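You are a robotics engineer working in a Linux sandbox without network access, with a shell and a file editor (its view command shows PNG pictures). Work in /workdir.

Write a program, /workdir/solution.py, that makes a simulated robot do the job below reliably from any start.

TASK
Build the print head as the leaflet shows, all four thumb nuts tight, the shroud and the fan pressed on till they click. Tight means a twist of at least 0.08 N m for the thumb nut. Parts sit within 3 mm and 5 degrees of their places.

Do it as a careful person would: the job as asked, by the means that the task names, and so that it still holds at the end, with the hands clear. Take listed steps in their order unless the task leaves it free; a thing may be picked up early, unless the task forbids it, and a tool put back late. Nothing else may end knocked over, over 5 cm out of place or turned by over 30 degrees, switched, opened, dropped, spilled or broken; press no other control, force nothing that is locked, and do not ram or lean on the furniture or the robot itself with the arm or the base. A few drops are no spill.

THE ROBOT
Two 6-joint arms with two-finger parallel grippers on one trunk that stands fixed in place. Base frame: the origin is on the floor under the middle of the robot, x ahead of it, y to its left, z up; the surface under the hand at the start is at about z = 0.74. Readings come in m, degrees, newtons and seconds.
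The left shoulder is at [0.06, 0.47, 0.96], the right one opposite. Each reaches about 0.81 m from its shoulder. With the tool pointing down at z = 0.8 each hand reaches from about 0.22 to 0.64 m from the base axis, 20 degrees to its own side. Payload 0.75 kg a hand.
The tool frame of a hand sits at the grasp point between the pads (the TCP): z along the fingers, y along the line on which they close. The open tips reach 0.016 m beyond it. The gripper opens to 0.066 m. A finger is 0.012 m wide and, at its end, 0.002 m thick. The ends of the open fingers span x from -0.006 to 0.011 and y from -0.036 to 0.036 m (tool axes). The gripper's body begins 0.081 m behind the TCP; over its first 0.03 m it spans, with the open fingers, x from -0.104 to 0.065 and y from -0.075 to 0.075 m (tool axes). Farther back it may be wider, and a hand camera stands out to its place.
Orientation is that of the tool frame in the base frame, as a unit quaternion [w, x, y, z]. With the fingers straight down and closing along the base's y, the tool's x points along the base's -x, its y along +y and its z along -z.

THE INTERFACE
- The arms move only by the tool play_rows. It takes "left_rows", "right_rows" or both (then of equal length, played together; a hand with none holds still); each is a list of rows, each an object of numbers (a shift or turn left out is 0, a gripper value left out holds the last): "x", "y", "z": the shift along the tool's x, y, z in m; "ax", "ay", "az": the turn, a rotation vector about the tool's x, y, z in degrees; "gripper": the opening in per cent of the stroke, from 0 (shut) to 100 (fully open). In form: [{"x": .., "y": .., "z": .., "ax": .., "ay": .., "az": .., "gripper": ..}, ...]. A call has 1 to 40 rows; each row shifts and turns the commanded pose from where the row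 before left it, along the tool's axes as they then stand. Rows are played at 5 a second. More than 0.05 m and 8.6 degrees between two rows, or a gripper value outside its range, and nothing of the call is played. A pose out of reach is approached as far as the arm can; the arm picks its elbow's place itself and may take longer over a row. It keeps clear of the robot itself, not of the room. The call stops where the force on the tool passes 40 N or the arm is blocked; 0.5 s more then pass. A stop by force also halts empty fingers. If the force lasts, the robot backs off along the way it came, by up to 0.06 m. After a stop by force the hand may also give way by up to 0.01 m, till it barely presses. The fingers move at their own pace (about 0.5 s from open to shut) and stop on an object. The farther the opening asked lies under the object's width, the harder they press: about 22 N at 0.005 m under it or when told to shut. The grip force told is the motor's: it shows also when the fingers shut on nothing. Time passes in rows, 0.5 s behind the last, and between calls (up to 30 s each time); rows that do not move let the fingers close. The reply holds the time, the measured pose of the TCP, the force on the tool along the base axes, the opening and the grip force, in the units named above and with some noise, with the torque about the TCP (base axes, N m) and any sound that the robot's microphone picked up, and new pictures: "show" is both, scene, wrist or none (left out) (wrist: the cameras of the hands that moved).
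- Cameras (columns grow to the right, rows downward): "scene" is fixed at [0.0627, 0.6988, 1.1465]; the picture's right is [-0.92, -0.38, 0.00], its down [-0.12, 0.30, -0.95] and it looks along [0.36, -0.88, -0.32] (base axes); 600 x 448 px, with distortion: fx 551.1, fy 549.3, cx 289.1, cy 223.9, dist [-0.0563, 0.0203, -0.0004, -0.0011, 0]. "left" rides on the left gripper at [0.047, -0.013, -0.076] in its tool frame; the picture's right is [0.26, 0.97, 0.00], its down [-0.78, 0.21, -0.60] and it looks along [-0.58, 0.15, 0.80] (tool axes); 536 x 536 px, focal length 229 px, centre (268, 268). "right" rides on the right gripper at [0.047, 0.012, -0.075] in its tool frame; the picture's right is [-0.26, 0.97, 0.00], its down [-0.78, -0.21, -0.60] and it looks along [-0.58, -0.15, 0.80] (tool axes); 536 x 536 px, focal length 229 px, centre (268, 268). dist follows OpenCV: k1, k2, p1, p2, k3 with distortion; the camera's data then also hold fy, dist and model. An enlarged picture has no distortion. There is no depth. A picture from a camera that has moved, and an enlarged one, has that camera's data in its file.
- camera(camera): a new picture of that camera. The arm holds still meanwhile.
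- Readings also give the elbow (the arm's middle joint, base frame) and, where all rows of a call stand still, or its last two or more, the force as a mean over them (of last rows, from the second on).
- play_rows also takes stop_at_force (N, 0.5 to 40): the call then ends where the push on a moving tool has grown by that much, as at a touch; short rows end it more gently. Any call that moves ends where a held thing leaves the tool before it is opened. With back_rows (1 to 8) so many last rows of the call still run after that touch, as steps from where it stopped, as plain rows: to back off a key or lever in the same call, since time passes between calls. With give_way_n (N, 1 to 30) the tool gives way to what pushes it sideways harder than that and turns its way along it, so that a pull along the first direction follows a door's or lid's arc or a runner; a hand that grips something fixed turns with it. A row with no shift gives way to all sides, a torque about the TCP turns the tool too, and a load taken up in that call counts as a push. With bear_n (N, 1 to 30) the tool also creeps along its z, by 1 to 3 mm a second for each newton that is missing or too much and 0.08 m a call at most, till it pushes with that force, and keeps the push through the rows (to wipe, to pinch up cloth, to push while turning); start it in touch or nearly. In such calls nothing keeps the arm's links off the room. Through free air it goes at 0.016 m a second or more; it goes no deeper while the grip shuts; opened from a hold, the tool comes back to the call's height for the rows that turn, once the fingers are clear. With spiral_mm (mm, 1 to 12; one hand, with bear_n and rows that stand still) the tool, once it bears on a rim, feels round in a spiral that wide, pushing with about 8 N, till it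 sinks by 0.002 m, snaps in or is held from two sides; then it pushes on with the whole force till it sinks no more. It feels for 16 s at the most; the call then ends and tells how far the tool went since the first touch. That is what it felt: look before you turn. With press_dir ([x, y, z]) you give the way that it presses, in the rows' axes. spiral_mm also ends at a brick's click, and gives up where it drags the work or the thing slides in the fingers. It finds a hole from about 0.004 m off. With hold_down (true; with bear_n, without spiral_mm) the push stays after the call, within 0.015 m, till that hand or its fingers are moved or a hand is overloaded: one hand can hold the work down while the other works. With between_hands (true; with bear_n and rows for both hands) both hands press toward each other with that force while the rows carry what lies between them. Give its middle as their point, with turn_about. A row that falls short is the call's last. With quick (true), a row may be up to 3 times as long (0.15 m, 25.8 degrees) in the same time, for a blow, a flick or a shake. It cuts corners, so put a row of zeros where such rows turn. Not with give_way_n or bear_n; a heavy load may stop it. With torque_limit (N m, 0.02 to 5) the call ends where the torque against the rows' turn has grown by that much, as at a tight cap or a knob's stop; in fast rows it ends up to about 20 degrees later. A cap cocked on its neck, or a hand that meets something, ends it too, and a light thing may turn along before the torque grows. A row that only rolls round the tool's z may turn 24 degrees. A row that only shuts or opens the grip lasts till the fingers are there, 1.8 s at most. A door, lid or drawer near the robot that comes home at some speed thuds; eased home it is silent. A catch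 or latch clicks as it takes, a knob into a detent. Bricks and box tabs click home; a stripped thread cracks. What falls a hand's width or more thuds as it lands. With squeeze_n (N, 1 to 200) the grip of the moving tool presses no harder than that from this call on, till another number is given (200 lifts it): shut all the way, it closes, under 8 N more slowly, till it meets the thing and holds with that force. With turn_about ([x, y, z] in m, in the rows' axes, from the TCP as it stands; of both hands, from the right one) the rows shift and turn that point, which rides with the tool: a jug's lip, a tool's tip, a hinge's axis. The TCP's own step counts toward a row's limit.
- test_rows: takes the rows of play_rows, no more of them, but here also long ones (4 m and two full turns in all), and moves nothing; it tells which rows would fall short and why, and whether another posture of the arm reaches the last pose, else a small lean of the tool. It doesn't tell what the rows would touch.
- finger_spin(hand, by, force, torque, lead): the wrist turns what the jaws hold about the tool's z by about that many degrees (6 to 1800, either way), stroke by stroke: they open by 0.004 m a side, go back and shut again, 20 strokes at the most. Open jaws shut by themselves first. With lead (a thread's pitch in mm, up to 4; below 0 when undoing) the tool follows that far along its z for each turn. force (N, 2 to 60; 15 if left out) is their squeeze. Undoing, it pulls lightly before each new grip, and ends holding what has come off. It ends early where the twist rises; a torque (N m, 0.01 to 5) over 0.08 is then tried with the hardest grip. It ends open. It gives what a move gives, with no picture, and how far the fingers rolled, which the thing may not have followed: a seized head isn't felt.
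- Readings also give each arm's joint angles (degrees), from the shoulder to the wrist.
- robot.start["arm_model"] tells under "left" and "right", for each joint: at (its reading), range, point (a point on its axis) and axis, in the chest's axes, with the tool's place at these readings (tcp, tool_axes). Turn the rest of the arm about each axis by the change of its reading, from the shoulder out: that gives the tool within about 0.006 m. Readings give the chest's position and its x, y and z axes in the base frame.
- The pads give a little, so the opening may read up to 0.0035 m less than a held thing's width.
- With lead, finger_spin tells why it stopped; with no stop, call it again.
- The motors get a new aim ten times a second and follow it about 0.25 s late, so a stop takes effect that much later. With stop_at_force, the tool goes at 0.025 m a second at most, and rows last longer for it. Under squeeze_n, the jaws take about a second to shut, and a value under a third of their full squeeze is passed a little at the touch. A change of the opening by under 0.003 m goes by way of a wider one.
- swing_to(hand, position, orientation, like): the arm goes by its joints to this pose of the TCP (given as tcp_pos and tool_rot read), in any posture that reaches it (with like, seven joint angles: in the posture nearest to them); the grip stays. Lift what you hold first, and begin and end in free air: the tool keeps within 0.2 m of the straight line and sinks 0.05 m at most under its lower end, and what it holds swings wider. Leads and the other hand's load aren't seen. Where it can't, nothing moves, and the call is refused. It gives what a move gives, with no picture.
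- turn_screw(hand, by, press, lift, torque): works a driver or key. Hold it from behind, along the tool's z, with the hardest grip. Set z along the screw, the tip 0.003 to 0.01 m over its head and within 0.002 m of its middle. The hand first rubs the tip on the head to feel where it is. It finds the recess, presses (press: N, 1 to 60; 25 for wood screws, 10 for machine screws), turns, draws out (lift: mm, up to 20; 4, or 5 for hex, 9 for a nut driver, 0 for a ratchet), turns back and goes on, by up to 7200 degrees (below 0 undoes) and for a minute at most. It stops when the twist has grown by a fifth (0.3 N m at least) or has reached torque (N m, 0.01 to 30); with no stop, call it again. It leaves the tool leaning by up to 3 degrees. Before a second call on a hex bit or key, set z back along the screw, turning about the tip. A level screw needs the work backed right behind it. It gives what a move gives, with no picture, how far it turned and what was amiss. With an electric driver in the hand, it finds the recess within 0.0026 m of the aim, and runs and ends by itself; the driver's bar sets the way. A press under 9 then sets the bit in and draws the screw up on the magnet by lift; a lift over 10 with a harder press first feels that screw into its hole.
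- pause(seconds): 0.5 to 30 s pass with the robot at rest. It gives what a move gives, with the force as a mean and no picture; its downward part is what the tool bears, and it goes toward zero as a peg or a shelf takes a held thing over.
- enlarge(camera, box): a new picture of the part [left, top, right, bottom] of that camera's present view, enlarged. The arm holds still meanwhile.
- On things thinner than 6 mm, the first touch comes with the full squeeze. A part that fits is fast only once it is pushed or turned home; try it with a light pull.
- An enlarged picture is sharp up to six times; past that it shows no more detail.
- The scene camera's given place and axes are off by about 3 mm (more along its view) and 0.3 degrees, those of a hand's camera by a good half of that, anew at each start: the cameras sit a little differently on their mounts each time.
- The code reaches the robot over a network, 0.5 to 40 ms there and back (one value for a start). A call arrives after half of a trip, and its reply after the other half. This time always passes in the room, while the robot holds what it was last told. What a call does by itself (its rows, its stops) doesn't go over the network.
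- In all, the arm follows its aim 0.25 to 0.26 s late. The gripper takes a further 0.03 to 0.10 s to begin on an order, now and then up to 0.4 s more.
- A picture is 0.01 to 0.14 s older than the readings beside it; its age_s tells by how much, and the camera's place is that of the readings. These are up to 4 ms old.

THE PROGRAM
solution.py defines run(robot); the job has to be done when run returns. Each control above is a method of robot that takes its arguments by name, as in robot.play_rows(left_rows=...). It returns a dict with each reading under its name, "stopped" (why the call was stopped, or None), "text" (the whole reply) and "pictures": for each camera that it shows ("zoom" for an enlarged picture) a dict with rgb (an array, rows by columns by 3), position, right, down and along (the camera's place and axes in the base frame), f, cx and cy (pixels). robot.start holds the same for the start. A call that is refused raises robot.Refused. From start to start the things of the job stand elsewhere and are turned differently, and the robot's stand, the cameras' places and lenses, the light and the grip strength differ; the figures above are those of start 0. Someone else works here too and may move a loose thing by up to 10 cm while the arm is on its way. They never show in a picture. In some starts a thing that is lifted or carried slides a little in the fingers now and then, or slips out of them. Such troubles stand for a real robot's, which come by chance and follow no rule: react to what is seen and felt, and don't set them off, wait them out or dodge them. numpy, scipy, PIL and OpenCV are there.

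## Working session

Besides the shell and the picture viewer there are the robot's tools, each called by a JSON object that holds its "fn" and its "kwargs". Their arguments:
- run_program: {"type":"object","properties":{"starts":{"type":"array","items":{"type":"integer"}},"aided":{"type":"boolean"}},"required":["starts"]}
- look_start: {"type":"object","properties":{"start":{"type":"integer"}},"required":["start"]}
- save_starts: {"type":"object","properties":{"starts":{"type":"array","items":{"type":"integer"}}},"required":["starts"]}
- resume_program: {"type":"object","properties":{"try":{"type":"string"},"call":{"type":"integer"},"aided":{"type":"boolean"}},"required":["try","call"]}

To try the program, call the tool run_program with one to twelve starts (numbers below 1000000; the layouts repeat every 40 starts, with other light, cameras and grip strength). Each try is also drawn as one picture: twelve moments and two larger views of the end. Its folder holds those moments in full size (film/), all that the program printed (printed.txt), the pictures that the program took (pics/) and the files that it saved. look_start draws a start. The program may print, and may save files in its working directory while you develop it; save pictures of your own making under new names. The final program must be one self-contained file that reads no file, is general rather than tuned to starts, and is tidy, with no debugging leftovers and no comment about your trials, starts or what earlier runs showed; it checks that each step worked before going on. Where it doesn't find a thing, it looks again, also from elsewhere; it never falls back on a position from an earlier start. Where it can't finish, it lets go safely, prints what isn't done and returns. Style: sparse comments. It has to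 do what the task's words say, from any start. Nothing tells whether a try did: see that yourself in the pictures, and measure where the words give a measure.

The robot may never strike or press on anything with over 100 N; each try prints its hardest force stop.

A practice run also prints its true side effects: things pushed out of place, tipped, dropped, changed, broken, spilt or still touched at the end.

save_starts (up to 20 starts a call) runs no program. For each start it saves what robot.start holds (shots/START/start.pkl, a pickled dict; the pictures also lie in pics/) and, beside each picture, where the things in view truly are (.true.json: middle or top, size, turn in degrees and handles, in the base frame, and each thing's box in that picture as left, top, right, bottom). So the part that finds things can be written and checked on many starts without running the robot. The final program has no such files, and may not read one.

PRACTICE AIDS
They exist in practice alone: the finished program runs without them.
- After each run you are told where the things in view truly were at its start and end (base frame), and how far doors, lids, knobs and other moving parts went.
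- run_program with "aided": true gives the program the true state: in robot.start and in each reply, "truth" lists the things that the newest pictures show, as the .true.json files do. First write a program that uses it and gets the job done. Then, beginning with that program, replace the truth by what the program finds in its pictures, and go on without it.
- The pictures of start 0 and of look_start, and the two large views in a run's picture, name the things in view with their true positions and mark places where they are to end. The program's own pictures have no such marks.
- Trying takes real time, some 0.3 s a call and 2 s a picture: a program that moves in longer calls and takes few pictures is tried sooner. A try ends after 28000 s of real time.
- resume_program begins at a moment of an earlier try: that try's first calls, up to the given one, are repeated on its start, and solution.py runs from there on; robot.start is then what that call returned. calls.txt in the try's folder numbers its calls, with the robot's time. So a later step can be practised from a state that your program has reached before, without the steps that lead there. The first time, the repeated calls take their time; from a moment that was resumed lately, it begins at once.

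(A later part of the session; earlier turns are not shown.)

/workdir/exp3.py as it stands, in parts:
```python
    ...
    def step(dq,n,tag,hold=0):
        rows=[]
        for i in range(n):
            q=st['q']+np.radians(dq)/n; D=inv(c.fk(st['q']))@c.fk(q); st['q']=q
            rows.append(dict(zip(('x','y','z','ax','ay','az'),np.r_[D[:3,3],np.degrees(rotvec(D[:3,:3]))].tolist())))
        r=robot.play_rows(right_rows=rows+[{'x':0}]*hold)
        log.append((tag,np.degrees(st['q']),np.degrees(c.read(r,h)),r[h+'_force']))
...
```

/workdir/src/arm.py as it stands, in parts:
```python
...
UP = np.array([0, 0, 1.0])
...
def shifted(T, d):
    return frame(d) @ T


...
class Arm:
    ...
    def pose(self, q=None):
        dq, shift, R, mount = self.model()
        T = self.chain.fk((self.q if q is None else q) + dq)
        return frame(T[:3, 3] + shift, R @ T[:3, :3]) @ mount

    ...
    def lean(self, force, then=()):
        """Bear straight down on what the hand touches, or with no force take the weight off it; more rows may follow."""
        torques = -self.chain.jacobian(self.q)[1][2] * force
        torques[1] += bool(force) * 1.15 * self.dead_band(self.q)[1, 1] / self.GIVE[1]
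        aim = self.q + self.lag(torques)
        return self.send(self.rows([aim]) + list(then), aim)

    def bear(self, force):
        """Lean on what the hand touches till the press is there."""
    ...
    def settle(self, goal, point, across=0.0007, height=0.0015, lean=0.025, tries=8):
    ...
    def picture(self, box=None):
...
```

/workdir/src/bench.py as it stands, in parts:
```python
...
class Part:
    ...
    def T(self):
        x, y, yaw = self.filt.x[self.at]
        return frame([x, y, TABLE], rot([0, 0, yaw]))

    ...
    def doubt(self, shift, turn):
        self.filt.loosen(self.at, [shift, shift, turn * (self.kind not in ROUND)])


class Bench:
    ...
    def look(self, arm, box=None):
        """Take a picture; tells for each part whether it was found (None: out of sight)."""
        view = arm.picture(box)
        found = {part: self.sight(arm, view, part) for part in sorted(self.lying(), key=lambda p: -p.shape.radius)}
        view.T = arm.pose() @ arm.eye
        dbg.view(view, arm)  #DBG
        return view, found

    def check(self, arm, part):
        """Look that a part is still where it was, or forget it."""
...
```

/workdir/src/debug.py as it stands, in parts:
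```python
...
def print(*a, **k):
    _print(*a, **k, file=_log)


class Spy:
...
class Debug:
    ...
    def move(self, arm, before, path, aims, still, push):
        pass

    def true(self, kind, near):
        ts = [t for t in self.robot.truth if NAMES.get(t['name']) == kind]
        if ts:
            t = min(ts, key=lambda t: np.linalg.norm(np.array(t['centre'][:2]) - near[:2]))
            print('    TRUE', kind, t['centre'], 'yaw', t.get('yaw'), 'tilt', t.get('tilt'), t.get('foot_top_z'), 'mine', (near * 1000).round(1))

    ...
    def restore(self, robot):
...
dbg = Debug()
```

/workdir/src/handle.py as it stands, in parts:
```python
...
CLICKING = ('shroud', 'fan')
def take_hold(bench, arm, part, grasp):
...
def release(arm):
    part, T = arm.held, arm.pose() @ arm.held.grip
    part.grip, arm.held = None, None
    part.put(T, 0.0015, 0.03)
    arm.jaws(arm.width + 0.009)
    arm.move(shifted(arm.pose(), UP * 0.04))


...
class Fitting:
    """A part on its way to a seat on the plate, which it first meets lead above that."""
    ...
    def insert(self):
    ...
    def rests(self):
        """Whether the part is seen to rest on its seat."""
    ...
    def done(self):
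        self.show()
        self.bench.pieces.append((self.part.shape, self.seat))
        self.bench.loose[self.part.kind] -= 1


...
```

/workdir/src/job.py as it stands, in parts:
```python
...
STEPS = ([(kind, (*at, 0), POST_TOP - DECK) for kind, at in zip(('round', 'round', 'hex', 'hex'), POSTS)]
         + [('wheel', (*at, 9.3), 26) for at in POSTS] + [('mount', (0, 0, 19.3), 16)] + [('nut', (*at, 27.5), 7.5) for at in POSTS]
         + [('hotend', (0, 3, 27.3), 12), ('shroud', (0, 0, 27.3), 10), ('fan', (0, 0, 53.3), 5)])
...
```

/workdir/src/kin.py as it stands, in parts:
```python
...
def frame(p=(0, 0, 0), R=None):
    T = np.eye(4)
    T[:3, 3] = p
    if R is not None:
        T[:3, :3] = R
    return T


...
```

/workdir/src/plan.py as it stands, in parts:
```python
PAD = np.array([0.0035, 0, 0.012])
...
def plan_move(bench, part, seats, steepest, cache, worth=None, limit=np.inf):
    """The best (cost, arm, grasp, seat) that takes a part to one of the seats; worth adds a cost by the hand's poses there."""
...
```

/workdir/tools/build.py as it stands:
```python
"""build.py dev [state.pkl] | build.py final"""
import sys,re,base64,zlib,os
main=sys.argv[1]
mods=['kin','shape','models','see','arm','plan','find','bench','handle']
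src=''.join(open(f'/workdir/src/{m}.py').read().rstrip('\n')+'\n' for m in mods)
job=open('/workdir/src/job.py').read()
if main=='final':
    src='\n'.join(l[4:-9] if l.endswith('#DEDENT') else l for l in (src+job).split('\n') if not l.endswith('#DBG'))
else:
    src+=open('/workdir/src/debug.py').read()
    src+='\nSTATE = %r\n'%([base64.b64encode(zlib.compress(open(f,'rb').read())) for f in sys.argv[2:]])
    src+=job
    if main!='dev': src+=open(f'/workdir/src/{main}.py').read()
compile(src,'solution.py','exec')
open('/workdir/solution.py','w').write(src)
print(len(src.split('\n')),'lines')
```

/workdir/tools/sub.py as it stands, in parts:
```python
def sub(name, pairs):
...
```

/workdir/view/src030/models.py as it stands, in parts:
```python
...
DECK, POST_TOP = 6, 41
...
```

```bash
cd /workdir; cat > src/t10.py <<'EOF'


def run(robot):
    robot = dbg.robot = Spy(robot)
    bench = dbg.restore(robot)
    kind, seat, lead = STEPS[-1]
    seat = frame((np.array(seat) + [0, 0, DECK]) / 1000)
    arm = bench.arms[0]
    part = [p for p in bench.parts if p.kind == 'fan'][0]
    arm.held = part
    w = Fitting(bench, arm, seat, lead / 1000)
    arm.held = None
    w.done()
    plate = bench.plate
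    plate.doubt(0.002, 0.03)
    bench.look(arm)
    for rep in range(2):
        _, arm, grasp, _ = plan_move(bench, plate, plate.T[None], 10, {})
        take_hold(bench, arm, plate, grasp)
        for force in (6, 10, 18, 26):
            arm.bear(force)
            print('clicks', arm.clicks)
            if arm.clicks:
                break
        arm.lean(0)
        rest = arm.pose()
        arm.settle(shifted(rest, UP * 0.011), PAD, across=0.003, height=0.002, tries=3)
        bench.look(arm) if 0 else arm.picture()
        for k in ('plate', 'shroud', 'fan'):
            dbg.true(k, plate.T[:3, 3])
        arm.move(shifted(rest, -UP * 0.002), 0.004)
        release(arm)
        bench.check(arm, plate)
        if arm.clicks:
            break
EOF
python3 tools/build.py t10 runs/030_start1/state_0959_fan.pkl; cat src/bench.py
```

```text
2158 lines


KIT = {'plate': 1, 'mount': 1, 'hotend': 1, 'shroud': 1, 'fan': 1, 'wheel': 4, 'nut': 4, 'round': 2, 'hex': 2}
# The turn (degrees) after which each kind looks the same again.
PERIOD = {'plate': 360, 'mount': 360, 'hotend': 360, 'shroud': 180, 'fan': 90, 'hex': 60, 'wheel': 1, 'nut': 1, 'round': 1}


class Part:
    """A loose part; it rests on the table unless a hand holds it at the pose grip."""

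    def __init__(self, kind, filt):
        self.kind, self.shape, self.filt = kind, SHAPES[kind], filt
        self.at = filt.add(np.zeros(3), np.zeros(3))
        self.grip, self.width, self.sure, self.score, self.missed = None, 0.0, False, 0.0, []

    @property
    def T(self):
        x, y, yaw = self.filt.x[self.at]
        return frame([x, y, TABLE], rot([0, 0, yaw]))

    def put(self, T, shift, turn):
        self.filt.reset(self.at, [T[0, 3], T[1, 3], heading(T)], np.zeros(3))
        self.doubt(shift, turn)

    def doubt(self, shift, turn):
        self.filt.loosen(self.at, [shift, shift, turn * (self.kind not in ROUND)])


class Bench:
    """Both arms and what is known of the parts on the table."""

    def __init__(self, robot):
        self.filt, self.table = Filter(), Table()
        self.arms = [Arm(robot, side, self.filt) for side in ('left', 'right')]
        self.parts, self.loose, self.doubts = [], dict(KIT), []
        self.plate = Part('plate', self.filt)
        self.pieces = [(self.plate.shape, np.eye(4))]

    def lying(self, but=None):
        return [p for p in self.parts if p.grip is None and p is not but]

    def missing(self):
        return [kind for kind, count in self.loose.items() if sum(p.kind == kind and p.sure for p in self.parts) < count]

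    def linked(self, arm, view, part):
        """How a part's pose in a picture changes with the filter's state, and the noise that no fit gets below."""
        at = part.T[:3, 3]
        H = -arm.slopes(at)
        H[[0, 1, 5], part.at] = np.eye(3)
        ray, depth = at - view.T[:3, 3], view.project(at)[1][2]
        edge, span = 0.00008 + 0.25 * depth / view.f, part.shape.radius
        noise = np.diag([edge ** 2] * 3 + [(edge / span) ** 2] * 3)
        noise[:3, :3] += np.outer(ray, ray) / (ray @ ray) * (edge * depth / span) ** 2
        return H, noise

    def learn(self, arm, view, part, body):
        H, noise = self.linked(arm, view, part)
        damp = np.linalg.inv(np.eye(6) + body.info @ noise)
        self.filt.update(H, damp @ body.info, damp @ (body.info @ gap(body.T, part.T) + body.pull))

    def sight(self, arm, view, part):
        """Match one part in a picture and learn from it where the part and the hand are."""
        view.T, T = arm.pose() @ arm.eye, part.T
        uv, c = view.project(apply(T, part.shape.centre))
        size = part.shape.radius * view.f / max(c[2], 0.01)
        if c[2] < 0.02 or size < 4 or (uv < -size).any() or (uv > view.size + size).any():
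            return None
        H, noise = self.linked(arm, view, part)
        others = [(p.shape, p.T, 0.001) for p in self.lying(part) if np.linalg.norm(p.T[:2, 3] - T[:2, 3]) < 0.15]
        cov = H @ self.filt.P @ H.T + noise / 4
        n = int(np.sqrt(cov[5, 5]) / 0.04) * (part.kind not in ROUND)
        body = locate(view, part.shape, T, cov, arm.blockers() + others, np.arange(-n, n + 1) * 0.1)
        good = body.count >= 16 and body.score > PASS[part.kind] and body.surprise < 30
        dbg.fit(view, part, body, good, T)  #DBG
        if good:
            self.learn(arm, view, part, body)
        return good if body.count >= 16 else None

    def look(self, arm, box=None):
        """Take a picture; tells for each part whether it was found (None: out of sight)."""
        view = arm.picture(box)
        found = {part: self.sight(arm, view, part) for part in sorted(self.lying(), key=lambda p: -p.shape.radius)}
        view.T = arm.pose() @ arm.eye
        dbg.view(view, arm)  #DBG
        return view, found

    def check(self, arm, part):
        """Look that a part is still where it was, or forget it."""
        if self.look(arm)[1][part]:
            return
        part.doubt(0.003, 0.05)
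        if not self.look(arm, arm.box_at(apply(part.T, part.shape.centre), part.shape.radius + 0.015))[1][part]:
            self.parts.remove(part)
            raise Setback('the %s is not where it was' % part.kind)

    def identify(self, arm, at, kinds):
        """Enlarge a spot, fit these kinds to it and keep the best that passes as a part."""
        shapes = {kind: self.plate.shape if kind == 'plate' else SHAPES[kind] for kind in kinds}
        view = arm.picture(arm.box_at(at, max(s.radius for s in shapes.values()) * 1.1 + 0.006))
        blockers = arm.blockers() + [(p.shape, p.T, 0.001) for p in self.lying() if np.linalg.norm(p.T[:3, 3] - at) < 0.15]
        H, fits = arm.slopes(at), []
        for kind, shape in shapes.items():
            centre = view.on_plane(view.project(at)[0], TABLE + min(shape.centre[2], 0.01))
            uv, c = view.project(centre)
            poses = [frame([*centre[:2], TABLE]) @ turned(a) for a in np.radians(np.arange(0, PERIOD[kind], 6))]
            cov = H @ self.filt.P @ H.T + spread([0.004, 0.004, 0.001, 0.01, 0.01, 0.1 * (kind not in ROUND)])
            for _, k, shift in search(view, shape, poses, int((0.5 * shape.radius + 0.002) * view.f / c[2]), blockers, 1.5 + view.f / 900)[:6]:
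                body = Body(shape, shifted(poses[k], view.on_plane(uv + shift, centre[2]) - centre), cov, blockers)
                body.colour = coloured(view, refine(view, body, (7, 6, 5, 4, 3, 2, 2)))
                dbg.cand(kind, body)  #DBG
                # Pictures of the parts stand at the back, so a find there has to be a clear one.
                least = PASS[kind] + (0.25 if centre[0] > 0.7 else 0.02)
                if body.count >= 30 and body.score > least and body.colour > 0.6 and body.surprise < 25:
                    fits.append((body.score + 0.2 * body.colour, kind, body))
        dbg.view(view, arm)  #DBG
        if fits:
            _, kind, body = max(fits, key=lambda f: f[0])
            part = self.plate if kind == 'plate' else Part(kind, self.filt)
            if part in self.parts and part.score > body.score:
                return
            centre = apply(body.T, part.shape.centre)
            part.put(shifted(body.T, view.on_plane(view.project(centre)[0], TABLE + part.shape.centre[2]) - centre), 0.1, 0.5)
            self.learn(arm, view, part, body)
            self.parts = [p for p in self.parts if p is not part] + [part]
            part.sure, part.score = body.score > PASS[kind] + 0.25, body.score
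            print('  found', kind, part.T[:2, 3] * 1000, '%.0f' % np.degrees(heading(part.T)), '%.2f %.2f' % (body.score, body.colour))  #DBG

    def scan(self, arm, least=0.55):
        """Take a picture; confirm or forget the parts that it should show, and take in new ones."""
        view, found = self.look(arm)
        for part in found:
            centre = apply(part.T, part.shape.centre)
            doubtful = found[part] is False or found[part] is None and not part.sure
            if doubtful and view.open_to(centre[None], arm.blockers(margin=0.004), 12)[0] and view.steep(centre):
                found[part] = self.sight(arm, arm.picture(arm.box_at(centre, part.shape.radius + 0.012)), part)
                if found[part] is False:
                    print('  forget', part.kind, part.T[:2, 3] * 1000)  #DBG
                    self.parts.remove(part)
            part.sure |= bool(found[part])
        view.T = arm.pose() @ arm.eye
        for uv, kinds in self.table.spots(view, arm.blockers(margin=0.002), least):
            at = view.on_plane(uv, TABLE + 0.003)
            kinds = [kind for kind in kinds if kind in self.missing()]
            near = min(np.linalg.norm((at - a.shoulder)[:2]) for a in self.arms) < 0.78
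            if kinds and near and view.open_to(at[None], [(p.shape, p.T, 0.004) for p in self.lying()])[0]:
                dbg.spot(at, kinds)  #DBG
                self.identify(arm, at, kinds)
                view.T = arm.pose() @ arm.eye
        self.parts = [p for p in self.parts if p.sure or p.kind in self.missing()]
        return view

    def fit_grip(self, arm, view, sigma):
        part, T = arm.held, view.T
        view.T = arm.eye
        lever = np.eye(6)
        lever[:3, 3:] = np.cross(np.eye(3), part.grip[:3, 3] - PAD).T
        cov = lever @ spread(sigma) @ lever.T
        body = locate(view, part.shape, part.grip, cov, [(s, F, 0.0006) for s, F in hand_parts(np.eye(4), arm.width)])
        dbg.grip(view, part, body, arm)  #DBG
        view.T = T
        if body.score > PASS[part.kind]:
            part.grip = body.T
        return body.score > PASS[part.kind]

    def room(self, T, width, part=None, within=0.012):
        """The least distance between a hand at this pose and anything on the bench."""
        pieces = hand_parts(T, width) + [(SHAPES['palm'], T)]
        palm = apply(T, SHAPES['palm'].corners)
        height = palm[:, 2] - TABLE
        # Tall things stand at the back of the table, leaning away.
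        least = min(within, height.min() - 0.005, (self.table.margin(palm) + 0.5 * height + (palm[:, 0] < 0.6)).min())
        for other in self.lying(part):
            place = other.T
            for shape, F in pieces:
                least = min(least, clearance(shape, F, other.shape, place, within))
        return least

    def rise(self, arm, T, margin):
        """How far a hand at this pose must rise to pass over what lies there."""
        pieces = hand_parts(T, arm.width) + [(SHAPES['palm'], T)] + ([(arm.held.shape, T @ arm.held.grip)] if arm.held else [])
        pts = np.vstack([apply(F, shape.pts[::3]) for shape, F in pieces])
        need = TABLE - pts[:, 2].min()
        for other in self.lying():
            near = np.linalg.norm(pts[:, :2] - apply(other.T, other.shape.centre)[:2], axis=1) < other.shape.radius + 0.02
            if near.any():
                need = max(need, TABLE + other.shape.corners[:, 2].max() - pts[near, 2].min())
        return need + margin

    def travel(self, arm, goal, grip=None):
        """Go to a pose, over whatever lies between."""
        for other in self.arms:
            if other is not arm and not other.parked:
                self.park(other)
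        if not self.swing(arm, goal, grip):
            raise Setback('the %s arm did not get through' % arm.side)

    def swing(self, arm, goal, grip=None):
        end = arm.solve(goal)
        if end is None:
            return False
        start, margin = arm.pose(), 0.014 if arm.held else 0.025
        n = int(max(np.linalg.norm(gap(goal, start)[:3]) / 0.04, np.abs(end - arm.q).max() / 0.13)) + 1
        joints = np.linspace(arm.q, end, n + 1)
        poses = [arm.pose(q) for q in joints]
        level = np.linspace(start[2, 3], goal[2, 3], n + 1)
        need = np.array([T[2, 3] + self.rise(arm, T, margin) for T in poses])
        need = np.max([need, np.r_[need[1:], 0], np.r_[0, need[:-1]]], axis=0)
        if n < 2:
            need[:] = 0
        path = [arm.chain.ik(shifted(arm.chain.fk(q), UP * (z - T[2, 3])), q) for q, T, z in zip(joints, poses, np.maximum(level, need))]
        if need[0] < start[2, 3]:
            path = path[1:]
        if need[-1] > goal[2, 3]:
            path.append(end)
        return arm.follow(path, grip)

    def park(self, arm):
        self.swing(arm, frame([0.33, 0.4 * arm.sign, TABLE + 0.2], rot([0, 0, -0.25 * arm.sign]) @ DOWN))
        arm.parked = True
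```

{"fn": "resume_program", "kwargs": {"try": "030_start1", "call": 992, "aided": true}}

```text
start 1: the program ran to its end; ended at 1174 s after 17 calls; force stops 0; side effects: none; picture: runs/035_start1/film.png
truly, at the start (base frame, m): carriage plate middle [0.467, 0.008, 0.76], turned 114.0 degrees; round spacer middle [0.379, 0.167, 0.744], turned 85.0 degrees; carriage wheel middle [0.361, 0.089, 0.745], turned -123.0 degrees; round spacer middle [0.411, 0.108, 0.744], turned -94.0 degrees; carriage wheel middle [0.29, -0.037, 0.745], turned -162.0 degrees; hex spacer middle [0.358, 0.195, 0.744], turned -4.0 degrees; carriage wheel middle [0.271, -0.16, 0.745], turned 64.0 degrees; hex spacer middle [0.334, 0.296, 0.744], turned -85.0 degrees; carriage wheel middle [0.61, -0.078, 0.745], turned 3.0 degrees; hot end mount middle [0.49, 0.181, 0.753], turned -77.0 degrees; hot end middle [0.594, 0.015, 0.751], turned -47.0 degrees; thumb nut middle [0.318, -0.309, 0.745], turned 37.0 degrees; thumb nut middle [0.604, -0.13, 0.745], turned 118.0 degrees; thumb nut middle [0.372, -0.355, 0.745], turned -133.0 degrees; thumb nut middle [0.544, -0.12, 0.745], turned 18.0 degrees; fan shroud middle [0.596, 0.106, 0.755], turned -151.0 degrees
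truly, at the end (base frame, m): carriage plate middle [0.245, -0.019, 0.76], turned 26.0 degrees; carriage wheel middle [0.196, -0.01, 0.76], turned 101.0 degrees; round spacer middle [0.268, 0.026, 0.75], turned 68.0 degrees; carriage wheel middle [0.268, 0.026, 0.76], turned 164.0 degrees; carriage wheel middle [0.222, -0.063, 0.76], turned -50.0 degrees; carriage wheel middle [0.295, -0.028, 0.76], turned 26.0 degrees; hot end mount middle [0.245, -0.018, 0.778], turned 26.0 degrees; hot end middle [0.244, -0.016, 0.784], turned 26.0 degrees; thumb nut middle [0.196, -0.009, 0.779], turned 173.0 degrees; thumb nut middle [0.294, -0.028, 0.779], turned -51.0 degrees; thumb nut middle [0.268, 0.026, 0.779], turned 27.0 degrees; thumb nut middle [0.223, -0.063, 0.779], turned -143.0 degrees; fan shroud middle [0.245, -0.018, 0.789], turned -154.0 degrees; hot end fan middle [0.245, -0.018, 0.804], turned 26.0 degrees; blue lead middle [0.346, -0.42, 0.743]; blue plug middle [0.462, -0.395, 0.746], turned -90.0 degrees
```

```bash
cd /workdir; cat runs/035_start1/log.txt | cut -c1-220
```

```text
   pic 1001 (call 1, 0 s) plate 0.59/400 s0 [0.6, 0.0, -0.0] +0/0
== pick plate [245.65 -18.27] left tilt 0 0 width 0.046 clock 0
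   pic 1002 (call 4, 1163 s) plate 0.61/400 s0 [0.2, 0.1, 0.0] +0/0
    settle [  2.27  -0.7  -25.47  -0.09  -0.08   0.52]
    settle [ 0.23 -1.7   3.88 -0.4  -0.13  0.22]
   pic 1003 (call 6, 1164 s) plate 0.60/400 s0 [-0.0, 0.1, 0.1] +0/0
    settle [ 0.35  0.18 -0.69  0.07  0.02 -0.23]
  HEARD 8 snap
    TRUE plate [0.245, -0.019, 0.76] yaw 26.0 tilt 0 [0.74, 0.781] mine [245.7 -18.1 740. ]
    closed 0.0449 [ 0.37  0.   -0.58  0.05  0.03 -0.22]
    bear 6 press 5.5 [ 0.8 -1.7  8.5]
clicks 1
    settle [ 0.  0. 11.  0.  0.  0.]
    settle [-0.52 -0.03  2.    0.03  0.02 -0.01]
    TRUE plate [0.246, -0.02, 0.768] yaw 26.0 tilt 0 [0.748, 0.789] mine [245.7 -18.1 740. ]
    TRUE shroud [0.246, -0.019, 0.798] yaw -154.0 tilt 0 [0.782, 0.813] mine [245.7 -18.1 740. ]
    TRUE fan [0.246, -0.019, 0.813] yaw 26.0 tilt 0 [0.808, 0.818] mine [245.7 -18.1 740. ]
   pic 1004 (call 17, 1174 s) plate 0.59/400 s1 [0.4, -0.2, -0.3] +0/0
```

```bash
cd /workdir; cat > /tmp/p.py <<'EOF'
import sys; sys.path.insert(0,'tools')
from sub import sub
sub('arm',[("self.wood, self.held, self.parked, self.clicks = None, None, False, 0","self.wood, self.held, self.parked, self.snaps, self.pops = None, None, False, 0, 0"),
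("        self.clicks += ('snap' in heard) - ('pop' in heard)\n","        self.snaps, self.pops = self.snaps + heard.count('snap'), self.pops + heard.count('pop')\n")])
sub('bench',[("    def missing(self):","""    @property
    def clicks(self):
        \"\"\"How many catches were heard to take, less those heard to let go.\"\"\"
        return sum(arm.snaps - arm.pops for arm in self.arms)

    def missing(self):""")])
sub('handle',[("        self.grip, self.turns = None, 0.0\n","        self.grip, self.turns, self.clicks, self.snaps = None, 0.0, bench.clicks, arm.snaps\n"),
("            if arm.clicks > 0:\n","            if self.bench.clicks > self.clicks:\n"),
("""            print('    CLICKS', self.arm.clicks)  #DBG
            self.rests()  #DBG
            self.bench.look(self.arm)
            return self.arm.clicks > 0
""","""            print('    CLICKS', self.bench.clicks)  #DBG
            seated = self.rests()
            return self.bench.clicks > self.clicks or seated and kind == 'fan' and self.arm.snaps > self.snaps
"""),
("        self.arm.clicks = 0\n","")])
sub('job',[("def persist(bench","""def press_shroud(bench):
    \"\"\"The shroud may spring out as the fan goes on; it is then pressed home by its sides.\"\"\"
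    plan = plan_move(bench, bench.plate, bench.plate.T[None], 10, {})
    if plan:
        _, arm, grasp, _ = plan
        take_hold(bench, arm, bench.plate, grasp)
        for force in (6, 14, 22):
            if bench.clicks < len(CLICKING):
                arm.bear(force)
        arm.lean(0)
        release(arm)
    if bench.clicks < len(CLICKING):
        bench.doubts.append('a catch may not have taken')


def persist(bench"""),
("        print('All parts are on, but","""        if bench.clicks < len(CLICKING):
            persist(bench, press_shroud)
        print('All parts are on, but"""),
("', '.join(step[0] for step in steps)))","', '.join(step[0] for step in steps) or 'nothing'))")])
sub('debug',[("            arm.robot, arm.aim, arm.clicks = robot, None, 0\n","            arm.robot, arm.aim = robot, None\n            arm.__dict__.setdefault('snaps', 0), arm.__dict__.setdefault('pops', 0)\n")])
EOF
python3 /tmp/p.py; grep -n clicks src/arm.py src/bench.py src/handle.py src/job.py; python3 tools/build.py dev; python3 -m pyflakes solution.py 2>/dev/null | head; python3 tools/fake.py 3 | tail -3; python3 tools/build.py dev
```

```text
src/bench.py:43:    def clicks(self):
src/handle.py:136:        self.grip, self.turns, self.clicks, self.snaps = None, 0.0, bench.clicks, arm.snaps
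src/handle.py:209:        """Push on the part with the fingertips, ever harder till it clicks."""
src/handle.py:216:            if self.bench.clicks > self.clicks:
src/handle.py:245:            print('    CLICKS', self.bench.clicks)  #DBG
src/handle.py:247:            return self.bench.clicks > self.clicks or seated and kind == 'fan' and self.arm.snaps > self.snaps
src/job.py:139:            if bench.clicks < len(CLICKING):
src/job.py:143:    if bench.clicks < len(CLICKING):
src/job.py:174:        if bench.clicks < len(CLICKING):
2144 lines
3 22 [('nut', 10), ('shroud', -10)] ['END clock 820 calls 620 real 17']
2144 lines
```

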